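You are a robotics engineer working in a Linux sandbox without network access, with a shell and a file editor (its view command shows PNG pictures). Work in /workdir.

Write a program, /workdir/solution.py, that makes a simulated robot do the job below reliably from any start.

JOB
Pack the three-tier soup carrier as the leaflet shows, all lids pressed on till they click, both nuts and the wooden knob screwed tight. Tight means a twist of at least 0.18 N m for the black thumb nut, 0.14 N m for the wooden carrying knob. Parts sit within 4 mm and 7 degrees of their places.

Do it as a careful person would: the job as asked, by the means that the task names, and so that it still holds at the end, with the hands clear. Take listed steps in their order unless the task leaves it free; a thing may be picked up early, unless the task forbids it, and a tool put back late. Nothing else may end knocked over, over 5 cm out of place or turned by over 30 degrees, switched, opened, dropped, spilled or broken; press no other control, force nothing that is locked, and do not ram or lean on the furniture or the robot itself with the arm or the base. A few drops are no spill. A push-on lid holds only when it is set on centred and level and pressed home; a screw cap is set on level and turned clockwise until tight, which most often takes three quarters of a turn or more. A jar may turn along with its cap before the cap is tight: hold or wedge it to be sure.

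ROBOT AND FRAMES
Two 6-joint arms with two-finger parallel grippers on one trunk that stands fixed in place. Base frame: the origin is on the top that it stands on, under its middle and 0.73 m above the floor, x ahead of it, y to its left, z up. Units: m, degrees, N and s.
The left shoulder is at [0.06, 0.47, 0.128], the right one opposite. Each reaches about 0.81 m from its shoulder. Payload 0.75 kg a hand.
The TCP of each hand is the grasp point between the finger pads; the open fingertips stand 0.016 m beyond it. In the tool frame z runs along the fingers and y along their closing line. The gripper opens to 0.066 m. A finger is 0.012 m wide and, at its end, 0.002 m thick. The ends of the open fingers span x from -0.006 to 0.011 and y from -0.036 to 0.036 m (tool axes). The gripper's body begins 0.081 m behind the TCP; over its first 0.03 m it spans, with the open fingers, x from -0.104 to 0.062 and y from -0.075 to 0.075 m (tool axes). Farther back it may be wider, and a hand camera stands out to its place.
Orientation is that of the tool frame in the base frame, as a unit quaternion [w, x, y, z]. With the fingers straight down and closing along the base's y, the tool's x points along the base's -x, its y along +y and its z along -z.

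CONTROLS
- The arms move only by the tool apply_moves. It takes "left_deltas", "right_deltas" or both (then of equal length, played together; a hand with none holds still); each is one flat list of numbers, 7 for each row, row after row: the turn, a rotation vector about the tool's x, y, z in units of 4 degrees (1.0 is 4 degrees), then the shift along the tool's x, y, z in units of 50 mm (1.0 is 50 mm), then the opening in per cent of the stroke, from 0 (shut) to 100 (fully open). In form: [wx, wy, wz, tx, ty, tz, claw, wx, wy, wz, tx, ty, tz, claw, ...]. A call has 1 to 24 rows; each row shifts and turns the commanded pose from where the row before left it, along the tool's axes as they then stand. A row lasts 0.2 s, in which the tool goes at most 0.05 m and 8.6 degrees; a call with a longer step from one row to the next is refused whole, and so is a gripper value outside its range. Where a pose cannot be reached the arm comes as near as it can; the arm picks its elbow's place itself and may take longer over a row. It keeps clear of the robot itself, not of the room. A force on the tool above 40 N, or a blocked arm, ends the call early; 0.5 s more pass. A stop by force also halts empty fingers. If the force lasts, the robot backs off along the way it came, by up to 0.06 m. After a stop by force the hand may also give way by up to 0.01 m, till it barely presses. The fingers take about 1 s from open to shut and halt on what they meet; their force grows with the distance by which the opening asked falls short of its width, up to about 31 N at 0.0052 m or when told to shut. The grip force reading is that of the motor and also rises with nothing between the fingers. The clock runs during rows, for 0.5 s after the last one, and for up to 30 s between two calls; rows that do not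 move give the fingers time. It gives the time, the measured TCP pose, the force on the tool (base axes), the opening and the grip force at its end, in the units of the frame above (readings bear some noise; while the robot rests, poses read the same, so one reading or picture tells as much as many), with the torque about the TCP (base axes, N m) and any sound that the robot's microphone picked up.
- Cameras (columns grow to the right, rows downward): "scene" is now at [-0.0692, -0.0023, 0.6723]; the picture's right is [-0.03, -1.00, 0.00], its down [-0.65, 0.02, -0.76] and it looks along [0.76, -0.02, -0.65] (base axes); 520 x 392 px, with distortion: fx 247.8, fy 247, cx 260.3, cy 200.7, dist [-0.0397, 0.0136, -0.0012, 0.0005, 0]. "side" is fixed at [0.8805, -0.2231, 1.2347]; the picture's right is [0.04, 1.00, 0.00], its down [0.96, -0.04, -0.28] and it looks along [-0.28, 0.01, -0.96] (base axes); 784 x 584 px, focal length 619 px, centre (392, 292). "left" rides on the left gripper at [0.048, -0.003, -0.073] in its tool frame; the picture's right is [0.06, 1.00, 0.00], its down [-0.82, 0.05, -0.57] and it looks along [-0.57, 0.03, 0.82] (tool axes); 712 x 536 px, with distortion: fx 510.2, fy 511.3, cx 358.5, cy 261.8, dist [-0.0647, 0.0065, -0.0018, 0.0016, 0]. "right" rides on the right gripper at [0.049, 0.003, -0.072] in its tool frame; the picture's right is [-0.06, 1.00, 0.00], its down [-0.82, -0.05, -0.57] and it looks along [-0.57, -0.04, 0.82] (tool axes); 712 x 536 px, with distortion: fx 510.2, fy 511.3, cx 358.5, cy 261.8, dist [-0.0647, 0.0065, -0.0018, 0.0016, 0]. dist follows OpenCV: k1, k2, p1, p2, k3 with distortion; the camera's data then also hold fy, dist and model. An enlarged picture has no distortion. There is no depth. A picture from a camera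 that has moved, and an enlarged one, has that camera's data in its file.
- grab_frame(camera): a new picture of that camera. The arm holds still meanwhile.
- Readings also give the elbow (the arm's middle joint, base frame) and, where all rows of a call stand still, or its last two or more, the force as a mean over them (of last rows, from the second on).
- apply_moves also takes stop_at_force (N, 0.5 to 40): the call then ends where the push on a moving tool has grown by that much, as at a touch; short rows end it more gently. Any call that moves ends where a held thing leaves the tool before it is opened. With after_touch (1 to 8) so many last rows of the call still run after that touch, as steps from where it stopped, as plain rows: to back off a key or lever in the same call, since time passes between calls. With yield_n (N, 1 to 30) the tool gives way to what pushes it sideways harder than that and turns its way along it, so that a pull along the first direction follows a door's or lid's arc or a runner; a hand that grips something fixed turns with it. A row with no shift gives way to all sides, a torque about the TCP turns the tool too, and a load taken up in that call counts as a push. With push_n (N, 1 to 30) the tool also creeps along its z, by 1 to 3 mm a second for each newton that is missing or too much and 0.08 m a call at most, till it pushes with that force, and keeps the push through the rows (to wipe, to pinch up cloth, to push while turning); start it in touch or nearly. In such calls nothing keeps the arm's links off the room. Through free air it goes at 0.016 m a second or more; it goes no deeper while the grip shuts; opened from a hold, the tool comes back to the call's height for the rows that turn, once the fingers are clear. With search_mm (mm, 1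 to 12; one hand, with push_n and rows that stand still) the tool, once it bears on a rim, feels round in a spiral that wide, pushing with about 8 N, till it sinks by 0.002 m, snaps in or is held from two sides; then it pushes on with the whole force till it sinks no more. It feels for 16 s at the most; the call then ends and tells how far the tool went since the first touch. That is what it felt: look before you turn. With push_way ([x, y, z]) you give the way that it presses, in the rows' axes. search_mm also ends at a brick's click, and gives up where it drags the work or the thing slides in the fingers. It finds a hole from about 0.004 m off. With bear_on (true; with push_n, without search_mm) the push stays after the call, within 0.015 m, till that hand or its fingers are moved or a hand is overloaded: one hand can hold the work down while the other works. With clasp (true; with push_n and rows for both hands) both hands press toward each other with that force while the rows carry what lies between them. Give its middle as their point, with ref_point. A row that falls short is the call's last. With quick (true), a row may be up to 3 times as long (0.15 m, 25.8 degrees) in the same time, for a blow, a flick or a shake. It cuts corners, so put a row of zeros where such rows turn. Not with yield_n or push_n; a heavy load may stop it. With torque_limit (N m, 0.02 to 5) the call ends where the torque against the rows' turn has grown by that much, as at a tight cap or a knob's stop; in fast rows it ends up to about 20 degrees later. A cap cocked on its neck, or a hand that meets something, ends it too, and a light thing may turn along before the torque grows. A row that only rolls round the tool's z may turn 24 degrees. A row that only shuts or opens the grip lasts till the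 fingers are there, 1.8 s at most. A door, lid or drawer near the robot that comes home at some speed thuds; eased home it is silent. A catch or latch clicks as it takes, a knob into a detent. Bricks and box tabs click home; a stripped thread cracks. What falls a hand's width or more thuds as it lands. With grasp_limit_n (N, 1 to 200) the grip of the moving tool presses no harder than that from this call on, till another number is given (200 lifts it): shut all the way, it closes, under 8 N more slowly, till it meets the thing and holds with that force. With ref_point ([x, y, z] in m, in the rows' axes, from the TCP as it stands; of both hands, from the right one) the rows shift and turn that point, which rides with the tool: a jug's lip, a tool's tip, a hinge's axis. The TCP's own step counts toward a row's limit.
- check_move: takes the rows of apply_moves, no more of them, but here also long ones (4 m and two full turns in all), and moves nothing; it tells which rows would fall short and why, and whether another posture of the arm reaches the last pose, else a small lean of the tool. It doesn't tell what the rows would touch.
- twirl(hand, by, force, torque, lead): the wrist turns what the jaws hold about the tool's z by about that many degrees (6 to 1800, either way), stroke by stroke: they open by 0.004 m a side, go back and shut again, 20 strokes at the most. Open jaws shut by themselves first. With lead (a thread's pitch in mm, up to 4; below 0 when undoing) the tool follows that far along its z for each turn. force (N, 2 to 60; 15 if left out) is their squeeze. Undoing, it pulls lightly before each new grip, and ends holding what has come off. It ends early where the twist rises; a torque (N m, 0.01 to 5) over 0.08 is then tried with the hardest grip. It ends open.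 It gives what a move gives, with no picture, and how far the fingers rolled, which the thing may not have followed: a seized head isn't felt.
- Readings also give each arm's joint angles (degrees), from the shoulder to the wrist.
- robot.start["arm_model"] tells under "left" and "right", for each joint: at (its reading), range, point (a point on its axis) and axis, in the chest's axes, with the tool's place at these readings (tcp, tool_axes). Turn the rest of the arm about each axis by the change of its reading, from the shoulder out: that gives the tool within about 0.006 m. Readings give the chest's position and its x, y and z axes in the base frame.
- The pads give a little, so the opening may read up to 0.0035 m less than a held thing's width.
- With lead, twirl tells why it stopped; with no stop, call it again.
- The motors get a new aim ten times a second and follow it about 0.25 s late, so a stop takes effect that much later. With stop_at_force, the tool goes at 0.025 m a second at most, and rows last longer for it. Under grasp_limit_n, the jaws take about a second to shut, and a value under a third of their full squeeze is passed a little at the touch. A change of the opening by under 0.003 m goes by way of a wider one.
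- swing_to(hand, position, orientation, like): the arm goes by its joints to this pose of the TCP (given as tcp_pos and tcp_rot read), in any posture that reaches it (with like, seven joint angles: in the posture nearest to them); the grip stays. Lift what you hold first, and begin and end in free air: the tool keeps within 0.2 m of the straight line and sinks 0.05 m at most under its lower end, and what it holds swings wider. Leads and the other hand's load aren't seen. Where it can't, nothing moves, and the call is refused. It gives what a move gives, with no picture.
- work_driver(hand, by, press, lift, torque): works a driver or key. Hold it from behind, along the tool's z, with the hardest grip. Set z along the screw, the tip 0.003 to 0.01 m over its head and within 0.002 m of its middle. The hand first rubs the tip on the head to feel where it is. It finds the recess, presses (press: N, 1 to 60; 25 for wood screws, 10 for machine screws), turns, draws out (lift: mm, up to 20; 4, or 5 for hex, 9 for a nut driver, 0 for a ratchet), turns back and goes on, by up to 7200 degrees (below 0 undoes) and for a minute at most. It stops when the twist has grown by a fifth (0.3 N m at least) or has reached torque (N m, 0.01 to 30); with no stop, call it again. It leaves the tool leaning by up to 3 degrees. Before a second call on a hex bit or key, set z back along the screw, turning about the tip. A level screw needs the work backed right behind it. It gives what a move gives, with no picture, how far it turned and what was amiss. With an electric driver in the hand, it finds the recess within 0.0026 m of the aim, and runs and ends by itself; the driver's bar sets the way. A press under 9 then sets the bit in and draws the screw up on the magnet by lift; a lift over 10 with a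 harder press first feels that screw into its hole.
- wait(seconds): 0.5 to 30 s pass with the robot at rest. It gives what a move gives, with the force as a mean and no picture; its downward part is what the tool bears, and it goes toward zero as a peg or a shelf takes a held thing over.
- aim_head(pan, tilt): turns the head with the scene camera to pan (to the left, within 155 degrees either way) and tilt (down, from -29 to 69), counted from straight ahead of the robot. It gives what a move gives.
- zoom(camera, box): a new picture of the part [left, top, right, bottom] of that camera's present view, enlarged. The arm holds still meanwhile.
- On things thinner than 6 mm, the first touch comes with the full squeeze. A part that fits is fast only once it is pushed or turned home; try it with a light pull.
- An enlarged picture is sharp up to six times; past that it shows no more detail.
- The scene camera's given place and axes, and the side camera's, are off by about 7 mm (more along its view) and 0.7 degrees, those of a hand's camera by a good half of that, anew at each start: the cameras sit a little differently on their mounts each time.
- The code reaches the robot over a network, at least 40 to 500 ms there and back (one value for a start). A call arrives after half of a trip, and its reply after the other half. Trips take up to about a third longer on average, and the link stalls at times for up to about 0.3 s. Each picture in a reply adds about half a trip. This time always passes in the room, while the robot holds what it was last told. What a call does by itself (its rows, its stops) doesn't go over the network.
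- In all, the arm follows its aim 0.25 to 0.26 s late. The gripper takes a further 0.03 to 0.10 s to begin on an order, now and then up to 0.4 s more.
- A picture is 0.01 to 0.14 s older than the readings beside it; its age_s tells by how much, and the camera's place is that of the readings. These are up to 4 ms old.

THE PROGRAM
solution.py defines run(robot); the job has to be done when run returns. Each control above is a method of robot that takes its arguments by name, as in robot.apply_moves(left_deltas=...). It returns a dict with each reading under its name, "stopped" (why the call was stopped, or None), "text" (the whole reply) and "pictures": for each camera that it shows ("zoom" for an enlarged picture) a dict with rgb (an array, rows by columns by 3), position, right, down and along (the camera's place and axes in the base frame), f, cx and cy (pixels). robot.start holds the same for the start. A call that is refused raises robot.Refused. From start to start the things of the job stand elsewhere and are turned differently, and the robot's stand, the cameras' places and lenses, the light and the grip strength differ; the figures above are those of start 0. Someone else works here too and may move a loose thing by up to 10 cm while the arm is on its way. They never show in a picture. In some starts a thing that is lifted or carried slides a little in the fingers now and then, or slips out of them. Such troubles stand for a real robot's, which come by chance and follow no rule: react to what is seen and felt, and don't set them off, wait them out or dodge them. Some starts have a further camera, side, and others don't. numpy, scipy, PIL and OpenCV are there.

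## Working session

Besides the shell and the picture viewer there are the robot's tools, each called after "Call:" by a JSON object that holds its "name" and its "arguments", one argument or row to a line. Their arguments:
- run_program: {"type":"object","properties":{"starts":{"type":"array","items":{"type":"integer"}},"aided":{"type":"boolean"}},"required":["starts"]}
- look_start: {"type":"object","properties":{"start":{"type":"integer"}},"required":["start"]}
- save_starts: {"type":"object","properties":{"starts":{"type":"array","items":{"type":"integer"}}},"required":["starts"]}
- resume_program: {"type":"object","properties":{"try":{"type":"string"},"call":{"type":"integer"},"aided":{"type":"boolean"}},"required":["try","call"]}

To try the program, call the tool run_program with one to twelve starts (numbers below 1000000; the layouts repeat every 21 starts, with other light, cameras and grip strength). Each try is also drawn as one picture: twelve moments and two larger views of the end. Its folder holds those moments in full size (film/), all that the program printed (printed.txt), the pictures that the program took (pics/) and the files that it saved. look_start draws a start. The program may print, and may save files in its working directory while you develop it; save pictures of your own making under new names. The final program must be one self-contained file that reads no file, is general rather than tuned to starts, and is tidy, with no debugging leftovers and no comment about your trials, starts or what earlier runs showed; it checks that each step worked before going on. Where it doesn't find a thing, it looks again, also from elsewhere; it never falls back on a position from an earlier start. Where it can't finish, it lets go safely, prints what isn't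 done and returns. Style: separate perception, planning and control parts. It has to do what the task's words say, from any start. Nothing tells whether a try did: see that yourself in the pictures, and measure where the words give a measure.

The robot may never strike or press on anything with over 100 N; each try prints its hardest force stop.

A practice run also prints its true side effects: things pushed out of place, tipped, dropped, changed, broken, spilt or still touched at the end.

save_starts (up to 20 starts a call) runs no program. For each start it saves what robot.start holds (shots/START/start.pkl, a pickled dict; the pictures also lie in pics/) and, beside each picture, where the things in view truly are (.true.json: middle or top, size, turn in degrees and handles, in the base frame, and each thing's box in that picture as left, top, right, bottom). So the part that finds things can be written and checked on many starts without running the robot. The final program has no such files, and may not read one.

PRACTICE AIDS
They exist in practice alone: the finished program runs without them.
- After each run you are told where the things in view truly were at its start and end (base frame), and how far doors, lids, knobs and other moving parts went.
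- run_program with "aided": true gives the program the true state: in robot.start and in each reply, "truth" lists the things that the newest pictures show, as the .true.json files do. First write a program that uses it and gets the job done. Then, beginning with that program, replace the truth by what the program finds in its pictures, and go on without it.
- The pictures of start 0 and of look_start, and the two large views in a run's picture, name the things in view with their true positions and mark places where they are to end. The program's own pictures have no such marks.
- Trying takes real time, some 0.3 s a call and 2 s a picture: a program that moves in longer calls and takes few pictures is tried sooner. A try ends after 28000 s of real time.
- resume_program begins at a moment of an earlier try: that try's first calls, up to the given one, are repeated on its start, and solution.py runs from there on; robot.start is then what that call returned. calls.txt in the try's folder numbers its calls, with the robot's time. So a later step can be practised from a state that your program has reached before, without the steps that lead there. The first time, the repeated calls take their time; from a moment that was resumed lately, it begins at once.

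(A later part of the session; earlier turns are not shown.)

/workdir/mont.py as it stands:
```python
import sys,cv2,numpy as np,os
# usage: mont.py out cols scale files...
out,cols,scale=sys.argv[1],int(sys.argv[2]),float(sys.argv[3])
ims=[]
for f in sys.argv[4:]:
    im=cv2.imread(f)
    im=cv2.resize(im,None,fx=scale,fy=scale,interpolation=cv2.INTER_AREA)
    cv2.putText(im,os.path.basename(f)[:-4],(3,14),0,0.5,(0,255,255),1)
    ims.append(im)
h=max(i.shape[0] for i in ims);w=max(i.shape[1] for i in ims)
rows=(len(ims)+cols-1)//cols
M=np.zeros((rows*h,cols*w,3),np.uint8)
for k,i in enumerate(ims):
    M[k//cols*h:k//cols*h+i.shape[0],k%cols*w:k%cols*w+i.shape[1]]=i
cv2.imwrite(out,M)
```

```bash
mkdir -p /workdir/dev; cd /workdir; cat > dev/k0.py <<'EOF'
import numpy as np, pickle
from scipy.spatial.transform import Rotation as Rot
D=np.pi/180
def rot(v): return Rot.from_rotvec(v).as_matrix()
def logr(R): return Rot.from_matrix(R).as_rotvec()
def rx(a): c,s=np.cos(a),np.sin(a); return np.array([[1,0,0],[0,c,-s],[0,s,c]])
def ry(a): c,s=np.cos(a),np.sin(a); return np.array([[c,0,s],[0,1,0],[-s,0,c]])
def rz(a): c,s=np.cos(a),np.sin(a); return np.array([[c,-s,0],[s,c,0],[0,0,1]])
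def T(R,p):
    M=np.eye(4);M[:3,:3]=R;M[:3,3]=p;return M
def quat(q): return Rot.from_quat([q[1],q[2],q[3],q[0]]).as_matrix()
L1=np.hypot(0.05955,0.3);A0=np.arctan2(0.05955,0.3);L2=0.3;L3=0.19974
TOOL=np.array([[0,0,1],[0,1,0],[-1,0,0]],float)
SH={'left':np.array([.06,.47,.1279]),'right':np.array([.06,-.47,.1279])}
def qof(r,h):
    a=np.array(r[h+'_joint angles'])[[0,1,3,4,5,6]]*D
    return a*([-1,1,1,-1,1,-1] if h=='left' else 1)
def fk(q,h,full=False):
    R1=rz(q[0]);R2=R1@ry(q[1]);E=SH[h]+R2@[0.05955,0,0.3]
    R3=R2@ry(q[2]-np.pi/2);W=E+R3[:,0]*L2
    R4=R3@rx(q[3]);R5=R4@ry(q[4]);R6=R5@rx(q[5])
    M=T(R6@TOOL,W+R6[:,0]*L3)
    if full: return M,np.array([SH[h],SH[h],E,W,W,W]),np.array([[0,0,1],R1[:,1],R1[:,1],R3[:,0],R4[:,1],R5[:,0]])
    return M
def jac(q,h):
    M,P,A=fk(q,h,True)
    return np.vstack([np.cross(A,M[:3,3]-P).T,A.T])
def ik(M,h):
    R6=M[:3,:3]@TOOL.T;w=M[:3,3]-R6[:,0]*L3-SH[h]
    a=np.arctan2(w[1],w[0]);r=np.hypot(w[0],w[1]);d=np.hypot(r,w[2])
    if d>L1+L2: return None
    b=np.arccos((L1**2+d*d-L2**2)/(2*L1*d));c=np.arccos((d*d-L1**2-L2**2)/(2*L1*L2))
    q2=np.arctan2(r,w[2])-b-A0;q3=c+A0
    N=(rz(a)@ry(q2+q3-np.pi/2)).T@R6
    return np.array([a,q2,q3,np.arctan2(N[1,0],-N[2,0]),np.arccos(np.clip(N[0,0],-1,1)),np.arctan2(N[0,1],N[0,2])])
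def pose(h,p,tilt=0,roll=0,az=0):
    a=np.arctan2(p[1]-SH[h][1],p[0]-SH[h][0])+az*D
    return T(rz(a)@ry((90-tilt)*D)@rx(roll*D)@TOOL,p)
class Bot:
    def __init__(s,robot):
        s.r=robot;s.last=robot.start;s.log=[]
        s.cmd={h:T(quat(s.last[h+'_tcp_rot']),s.last[h+'_tcp_pos']) for h in SH};s.claw={h:100 for h in SH}
    def note(s,tag,r):
        s.log.append(dict(tag=tag,cmd={h:s.cmd[h].copy() for h in SH},r=r))
        if 'clock' in r: s.last=r
        if r['stopped']: print(tag,'STOP',r['stopped'])
        return r
    def swing(s,h,M):
        q=Rot.from_matrix(M[:3,:3]).as_quat()
        s.cmd[h]=M.copy()
        return s.note('swing '+h,s.r.swing_to(hand=h,position=list(map(float,M[:3,3])),orientation=[float(q[i]) for i in(3,0,1,2)]))
    def rows(s,h,M,n=1):
        q0=ik(s.cmd[h],h);q1=ik(M,h)
        while True:
            P=[s.cmd[h]]+[fk(q0+(q1-q0)*(i+1)/n,h) for i in range(n)]
            rows=[]
            for A,B in zip(P,P[1:]):
                X=np.linalg.inv(A)@B;rows.append(np.r_[logr(X[:3,:3])/(4*D),X[:3,3]/.05,s.claw[h]])
            rows=np.array(rows)
            if np.linalg.norm(rows[:,:3],axis=1).max()<2.1 and np.linalg.norm(rows[:,3:6],axis=1).max()<.98: return rows
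            n+=1
    def go(s,tg,n=1,**kw):
        n=max(len(s.rows(h,M,n)) for h,M in tg.items())
        R={h:s.rows(h,M,n) for h,M in tg.items()}
        for i in range(0,n,24):
            r=s.r.apply_moves(**{h+'_deltas':R[h][i:i+24].ravel().tolist() for h in R},**kw)
        s.cmd.update(tg)
        return s.note('go',r)
    def pic(s,c): return s.note('pic '+c,s.r.grab_frame(camera=c))
    def zoom(s,c,box): return s.note('zoom '+c,s.r.zoom(camera=c,box=[int(b) for b in box]))
    def save(s): pickle.dump((s.r.start,s.log),open('log.pkl','wb'))
EOF
cat > solution.py <<'EOF'
import sys,time; sys.path.insert(0,'/workdir/dev')
from k0 import *
def run(robot):
    t=time.time();print('t0',t)
    b=Bot(robot)
    b.swing('left',pose('left',[.35,.40,.28]));b.swing('right',pose('right',[.35,-.40,.28]))
    # mirrored poses: (x,|y|,z,tilt,roll,az)
    P=[(.33,.36,.28,0,0,0),(.35,.2,.28,0,0,0),(.4,.25,.2,-10,40,0),(.5,.42,.25,0,-80,0),(.52,.35,.22,10,-130,0),(.55,.3,.25,30,-170,0),(.6,.25,.24,45,-170,0),
       (.55,.25,.22,25,-120,30),(.45,.45,.14,0,-60,0),(.3,.35,.12,15,0,0),(.42,.22,.22,10,90,0),(.5,.22,.23,20,140,0),(.55,.3,.25,30,170,-30),(.45,.25,.3,20,110,40),(.33,.36,.28,0,0,0)]
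    for x,y,z,ti,ro,az in P:
        b.go({'right':pose('right',[x,-y,z],ti,ro,az),'left':pose('left',[x,y,z],ti,-ro,-az)})
        t1=time.time();b.pic('right');r=b.pic('left');t2=time.time()
    print('pic time',t2-t1,[k for k in r],str(r.get('truth'))[:300])
    b.save();print(time.time()-t)
EOF
python3 -c "
import sys;sys.path.insert(0,'dev')
from k0 import *
for s in (0,3):
  d=pickle.load(open(f'shots/{s}/start.pkl','rb'))
  for h in SH:
    q=qof({h+'_joint angles':d['arm_model'][h]['at']},h);M=fk(q,h);print((M[:3,3]-d[h+'_tcp_pos']).round(4),(logr(M[:3,:3].T@np.array(d['arm_model'][h]['tool_axes']).T)/D).round(2),((ik(M,h)-q)).round(4))
"
```

```text
[-0.0001 -0.     -0.0001] [ 0.   -0.04 -0.05] [-0. -0.  0.  0.  0.  0.]
[ 0.     -0.     -0.0001] [ 0.   -0.05  0.05] [-0.  0.  0. -0. -0. -0.]
[-0.0002  0.0001 -0.0001] [ 0.   -0.05 -0.04] [ 0. -0.  0.  0.  0.  0.]
[-0.      0.0001  0.0001] [ 0.   -0.05  0.04] [-0.  0. -0. -0. -0. -0.]
```

Call:
{"name": "run_program", "arguments": {
  "starts": [0,7],
  "aided": true
}}

```text
start 0: the program ran to its end; ended at 63 s after 49 calls; force stops 0; side effects: none; picture: runs/004_start0/film.png
truly, at the start (base frame, m): carrier frame middle [0.51, -0.05, 0.093], turned 90.0 degrees; blue tin middle [0.445, -0.41, 0.034], turned 90.0 degrees; green tin middle [0.63, -0.45, 0.034], turned -112.0 degrees; red soup tin middle [0.372, 0.348, 0.034], turned -65.0 degrees; mini roll middle [0.371, -0.11, 0.015], turned -133.0 degrees; mini roll middle [0.441, -0.202, 0.024], turned 17.0 degrees; mini roll middle [0.715, -0.258, 0.015], turned 21.0 degrees; mini roll middle [0.326, -0.276, 0.015], turned 127.0 degrees; chutney pot middle [0.582, -0.276, 0.024], turned -179.0 degrees; oil phial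 middle [0.667, 0.199, 0.028], turned 148.0 degrees; chutney pot middle [0.555, -0.204, 0.024], turned 90.0 degrees; oil phial middle [0.505, 0.239, 0.028], turned 171.0 degrees; carrier yoke middle [0.467, 0.143, 0.026], turned 180.0 degrees; carrier spoon middle [0.544, 0.217, 0.083], turned 90.0 degrees; chutney lid middle [0.664, -0.118, 0.008], turned 25.0 degrees; chutney lid middle [0.64, -0.203, 0.017], turned 90.0 degrees
truly, at the end (base frame, m): carrier frame middle [0.51, -0.05, 0.093], turned 90.0 degrees; blue tin middle [0.445, -0.41, 0.034], turned 90.0 degrees; green tin middle [0.63, -0.45, 0.034], turned -112.0 degrees; red soup tin middle [0.372, 0.348, 0.034], turned -65.0 degrees; mini roll middle [0.371, -0.11, 0.015], turned -133.0 degrees; mini roll middle [0.441, -0.202, 0.024], turned 17.0 degrees; mini roll middle [0.715, -0.258, 0.015], turned 21.0 degrees; mini roll middle [0.326, -0.276, 0.015], turned 127.0 degrees; chutney pot middle [0.582, -0.276, 0.024], turned -179.0 degrees; oil phial middle [0.667, 0.199, 0.028], turned 148.0 degrees; chutney pot middle [0.555, -0.204, 0.024], turned 90.0 degrees; oil phial middle [0.505, 0.239, 0.028], turned 171.0 degrees; carrier yoke middle [0.467, 0.143, 0.026], turned 180.0 degrees; carrier spoon middle [0.544, 0.217, 0.083], turned 90.0 degrees; chutney lid middle [0.664, -0.118, 0.008], turned 25.0 degrees; chutney lid middle [0.64, -0.203, 0.017], turned 90.0 degrees
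t0 1798024710.9026568
pic time 2.345978260040283 ['stopped', 'text', 'taken', 'truth', 'pictures'] [{'name': 'carrier frame', 'centre': [0.51, -0.05, 0.093], 'size': [0.172, 0.172, 0.187], 'yaw': 90.0, 'tilt': 0, 'foot_top_z': [0.0, 0.187]}, {'name': 'blue tin', 'centre': [0.445, -0.41, 0.034], 'size': [0.169, 0.121, 0.05], 'yaw': 90.0, 'tilt': 0, 'foot_top_z': [0.009, 0.059], 'handles': [[0.503,
79.33196640014648

start 7: the program ran to its end; ended at 47 s after 49 calls; force stops 0; side effects: none; picture: runs/004_start7/film.png
truly, at the start (base frame, m): carrier frame middle [0.516, -0.037, 0.093], turned 96.0 degrees; blue tin middle [0.445, -0.41, 0.034], turned 90.0 degrees; green tin middle [0.645, -0.452, 0.034], turned -24.0 degrees; red soup tin middle [0.445, 0.308, 0.034], turned 90.0 degrees; mini roll middle [0.347, -0.309, 0.018], turned -180.0 degrees; mini roll middle [0.402, -0.205, 0.024], turned 90.0 degrees; mini roll middle [0.537, -0.286, 0.024], turned 178.0 degrees; mini roll middle [0.605, -0.284, 0.024], turned -123.0 degrees; chutney pot middle [0.306, -0.428, 0.015], turned -22.0 degrees; oil phial middle [0.492, 0.145, 0.028], turned -98.0 degrees; chutney pot middle [0.537, -0.184, 0.024], turned 170.0 degrees; oil phial middle [0.272, 0.238, 0.019], turned 136.0 degrees; carrier yoke middle [0.465, 0.105, 0.026], turned -180.0 degrees; carrier spoon middle [0.541, 0.18, 0.083], turned 90.0 degrees; chutney lid middle [0.699, -0.105, 0.008], turned 105.0 degrees; chutney lid middle [0.671, -0.018, 0.008], turned 138.0 degrees
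truly, at the end (base frame, m): carrier frame middle [0.516, -0.037, 0.093], turned 96.0 degrees; blue tin middle [0.445, -0.41, 0.034], turned 90.0 degrees; green tin middle [0.645, -0.452, 0.034], turned -24.0 degrees; red soup tin middle [0.445, 0.308, 0.034], turned 90.0 degrees; mini roll middle [0.347, -0.309, 0.018], turned -180.0 degrees; mini roll middle [0.402, -0.205, 0.024], turned 90.0 degrees; mini roll middle [0.537, -0.286, 0.024], turned 178.0 degrees; mini roll middle [0.605, -0.284, 0.024], turned -123.0 degrees; chutney pot middle [0.306, -0.428, 0.015], turned -22.0 degrees; oil phial middle [0.492, 0.145, 0.028], turned -98.0 degrees; chutney pot middle [0.537, -0.184, 0.024], turned 170.0 degrees; oil phial middle [0.272, 0.238, 0.019], turned 136.0 degrees; carrier yoke middle [0.465, 0.105, 0.026], turned -180.0 degrees; carrier spoon middle [0.541, 0.18, 0.083], turned 90.0 degrees; chutney lid middle [0.699, -0.105, 0.008], turned 105.0 degrees; chutney lid middle [0.671, -0.018, 0.008], turned 138.0 degrees
t0 1798024710.5415344
pic time 1.8288509845733643 ['stopped', 'text', 'taken', 'truth', 'pictures'] [{'name': 'carrier frame', 'centre': [0.516, -0.037, 0.093], 'size': [0.172, 0.172, 0.187], 'yaw': 96.0, 'tilt': 0, 'foot_top_z': [0.0, 0.187]}, {'name': 'blue tin', 'centre': [0.445, -0.41, 0.034], 'size': [0.169, 0.121, 0.05], 'yaw': 90.0, 'tilt': 0, 'foot_top_z': [0.009, 0.059], 'handles': [[0.50
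67.00594091415405
```

```bash
cd /workdir
cd runs/004_start0/pics; ls | head -20 | tr '\n' ' '; python3 /workdir/mont.py /workdir/v/a.png 4 0.55 $(ls *_right.png);  python3 /workdir/mont.py /workdir/v/b.png 4 0.55 $(ls *_left.png)
```

```text
000_left.json 000_left.png 000_right.json 000_right.png 000_scene.json 000_scene.png 000_side.json 000_side.png 004_right.json 004_right.png 006_left.json 006_left.png 008_right.json 008_right.png 009_left.json 009_left.png 012_right.json 012_right.png 013_left.json 013_left.png 
```

View /workdir/v/a.png

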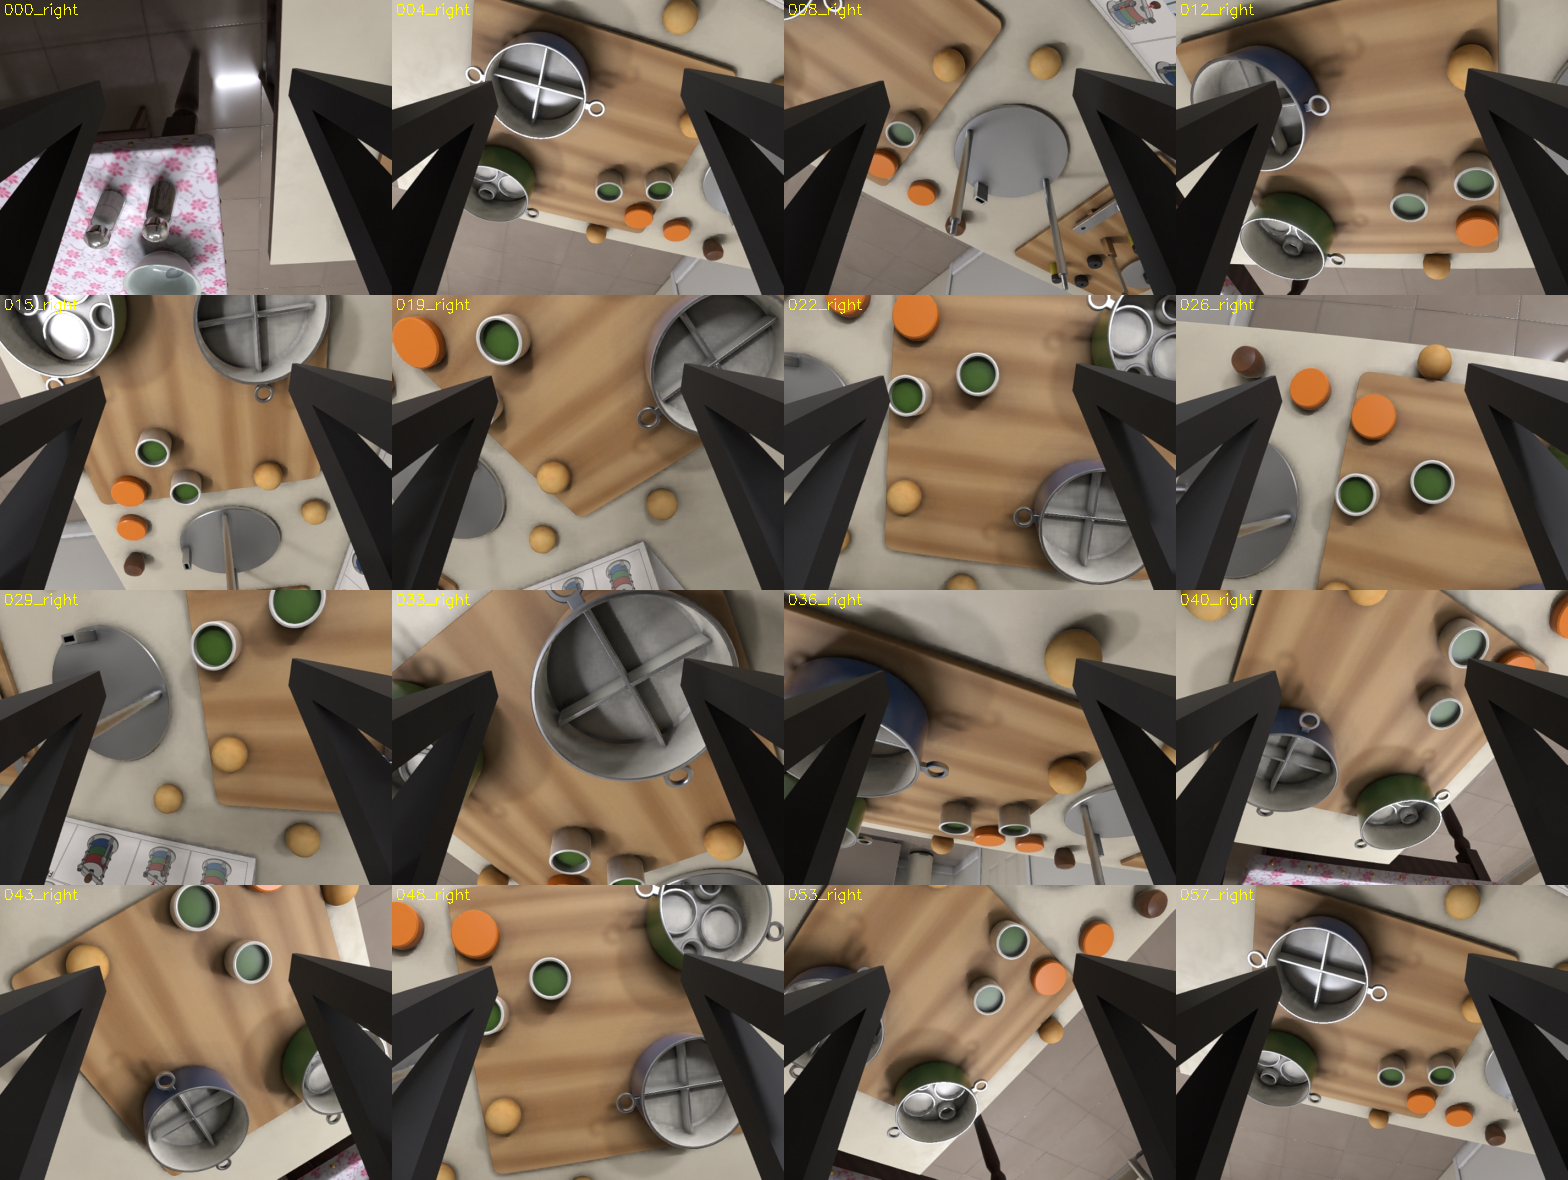

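View /workdir/v/b.png

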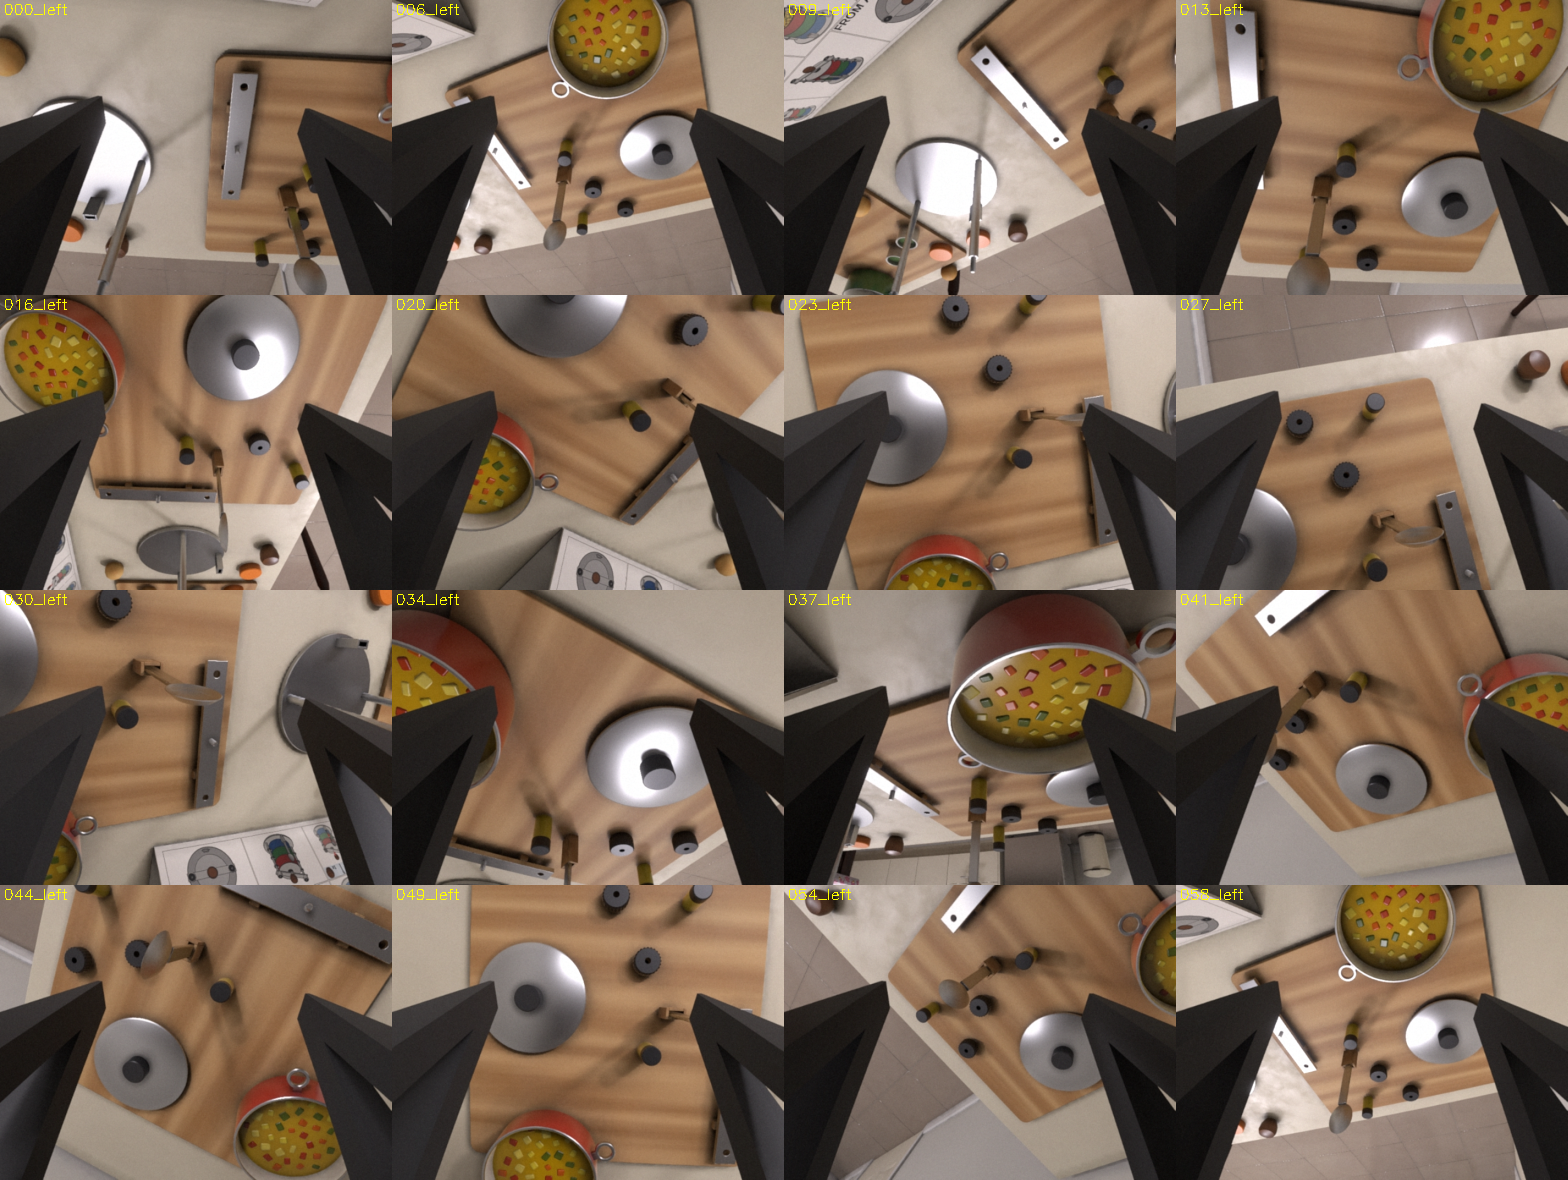

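```bash
cd /workdir; cat >> dev/k0.py <<'EOF'
import cv2
def proj(p,X):
    R=np.array([p['right'],p['down'],p['along']]);x=(np.atleast_2d(X)-p['position'])@R.T
    K=np.array([[p['f'],0,p['cx']],[0,p.get('fy',p['f']),p['cy']],[0,0,1]])
    return cv2.projectPoints(x,np.zeros(3),np.zeros(3),K,np.array(p.get('dist',np.zeros(5)),float))[0][:,0]
EOF
cat > solution.py <<'EOF'
import sys,time; sys.path.insert(0,'/workdir/dev')
from k0 import *
def run(robot):
    b=Bot(robot);side=robot.start['pictures']['side']
    b.swing('left',pose('left',[.35,.40,.28]));b.swing('right',pose('right',[.35,-.40,.28]))
    def shot(M,back,w=110):
        u,v=proj(side,M[:3,3]-M[:3,2]*back)[0];b.zoom('side',[u-w,max(0,v-w*.75),u+w,v+w*.75])
    for roll,claw in((0,100),(90,100),(0,0)):
        b.claw['right']=claw
        M=pose('right',[.66,-.25,.28],106,roll,-15);b.go({'right':M},6);shot(M,.1)
    b.pic('right')
    b.claw['right']=100
    M=pose('right',[.6,-.25,.45],160,0,0);q=ik(M,'right');print(q/D)
    b.swing('right',M);shot(M,.08)
    b.swing('right',pose('right',[.35,-.40,.28]))
    b.go({'right':pose('right',[.47,-.26,.12],40,0,0),'left':pose('left',[.50,.33,.15],45,0,0)})
    b.go({'right':pose('right',[.47,-.26,.07],45,0,0),'left':pose('left',[.52,.31,.07],45,0,-15)})
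    b.pic('right');b.pic('left')
    b.save()
EOF
python3 - <<'EOF'
import re
s=open('/workdir/dev/k0.py').read()
s=s.replace("    return np.array([a,q2,q3,np.arctan2(N[1,0],-N[2,0]),np.arccos(np.clip(N[0,0],-1,1)),np.arctan2(N[0,1],N[0,2])])",
"    g=1 if N[2,0]<0 else -1\n    return np.array([a,q2,q3,np.arctan2(g*N[1,0],-g*N[2,0]),g*np.arccos(np.clip(N[0,0],-1,1)),np.arctan2(g*N[0,1],g*N[0,2])])")
open('/workdir/dev/k0.py','w').write(s)
s=open('/workdir/solution.py').read().replace("106,roll,-15","106,roll,0");open('/workdir/solution.py','w').write(s)
EOF
```

```text
(no output)
```

Call:
{"name": "run_program", "arguments": {
  "starts": [0]
}}

```text
start 0: the program ran to its end; ended at 27 s after 16 calls; force stops 0; side effects: none; picture: runs/005_start0/film.png
truly, at the start (base frame, m): carrier frame middle [0.51, -0.05, 0.093], turned 90.0 degrees; blue tin middle [0.445, -0.41, 0.034], turned 90.0 degrees; green tin middle [0.63, -0.45, 0.034], turned -112.0 degrees; red soup tin middle [0.372, 0.348, 0.034], turned -65.0 degrees; mini roll middle [0.371, -0.11, 0.015], turned -133.0 degrees; mini roll middle [0.441, -0.202, 0.024], turned 17.0 degrees; mini roll middle [0.715, -0.258, 0.015], turned 21.0 degrees; mini roll middle [0.326, -0.276, 0.015], turned 127.0 degrees; chutney pot middle [0.582, -0.276, 0.024], turned -179.0 degrees; oil phial middle [0.667, 0.199, 0.028], turned 148.0 degrees; chutney pot middle [0.555, -0.204, 0.024], turned 90.0 degrees; oil phial middle [0.505, 0.239, 0.028], turned 171.0 degrees; carrier yoke middle [0.467, 0.143, 0.026], turned 180.0 degrees; carrier spoon middle [0.544, 0.217, 0.083], turned 90.0 degrees; chutney lid middle [0.664, -0.118, 0.008], turned 25.0 degrees; chutney lid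 middle [0.64, -0.203, 0.017], turned 90.0 degrees
truly, at the end (base frame, m): carrier frame middle [0.51, -0.05, 0.093], turned 90.0 degrees; blue tin middle [0.445, -0.41, 0.034], turned 90.0 degrees; green tin middle [0.63, -0.45, 0.034], turned -112.0 degrees; red soup tin middle [0.372, 0.348, 0.034], turned -65.0 degrees; mini roll middle [0.371, -0.11, 0.015], turned -133.0 degrees; mini roll middle [0.441, -0.202, 0.024], turned 17.0 degrees; mini roll middle [0.715, -0.258, 0.015], turned 21.0 degrees; mini roll middle [0.326, -0.276, 0.015], turned 127.0 degrees; chutney pot middle [0.582, -0.276, 0.024], turned -179.0 degrees; oil phial middle [0.667, 0.199, 0.028], turned 148.0 degrees; chutney pot middle [0.555, -0.204, 0.024], turned 90.0 degrees; oil phial middle [0.505, 0.239, 0.028], turned 171.0 degrees; carrier yoke middle [0.467, 0.143, 0.026], turned 180.0 degrees; carrier spoon middle [0.544, 0.217, 0.083], turned 90.0 degrees; chutney lid middle [0.664, -0.118, 0.008], turned 25.0 degrees; chutney lid middle [0.64, -0.203, 0.017], turned 90.0 degrees
[ 2.21663458e+01  3.58613226e+01  6.83873964e+01  6.34999190e-16
 -8.42487190e+01 -4.48161708e-15]
```

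```bash
cd /workdir; python3 - <<'EOF'
import sys,glob;sys.path.insert(0,'dev')
from k0 import *
st,log=pickle.load(open(sorted(glob.glob('runs/*/log.pkl'))[-1],'rb'))
ims=[];k=0
for i,l in enumerate(log):
    if l['tag'].startswith('zoom'):
        r=log[i-1]['r'];M=fk(qof(r,'right'),'right');p=l['r']['pictures']['zoom']
        # rectify on a tool plane, 3 px/mm
        a,b=np.meshgrid(np.arange(750)/3000,np.arange(690)/3000)
        if k in(0,2): X=np.stack([0*a,b-.115,a-.22],-1)
        elif k==1: X=np.stack([b-.13,0*a,a-.22],-1)
        else: X=np.stack([a-.14,b-.115,0*a-.085],-1)
        uv=proj(p,X.reshape(-1,3)@M[:3,:3].T+M[:3,3]).reshape(690,750,2).astype('f4')
        im=cv2.remap((255*(p['rgb'][:,:,::-1]/255.)**.55).astype('u1'),uv[...,0],uv[...,1],cv2.INTER_LINEAR)
        a0,b0=[(-220,-115),(-220,-130),(-220,-115),(-140,-115)][k]
        for t in range(-220,130,20):
            cv2.line(im,((t-a0)*3,0),((t-a0)*3,690),(255,255,0) if t==0 else (150,120,0),1);cv2.putText(im,str(t),((t-a0)*3,12),0,.4,(0,0,255))
            cv2.line(im,(0,(t-b0)*3),(750,(t-b0)*3),(255,255,0) if t==0 else (150,120,0),1);cv2.putText(im,str(t),(0,(t-b0)*3),0,.4,(0,0,255))
        ims.append(im);k+=1
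cv2.imwrite('v/a.png',np.vstack([np.hstack(ims[:2]),np.hstack(ims[2:])]))
EOF
cd $(ls -d runs/* | tail -1)/pics; python3 /workdir/mont.py /workdir/v/b.png 3 .75 $(ls *_right.png *_left.png | grep -v ^000)
```

```text
(no output)
```

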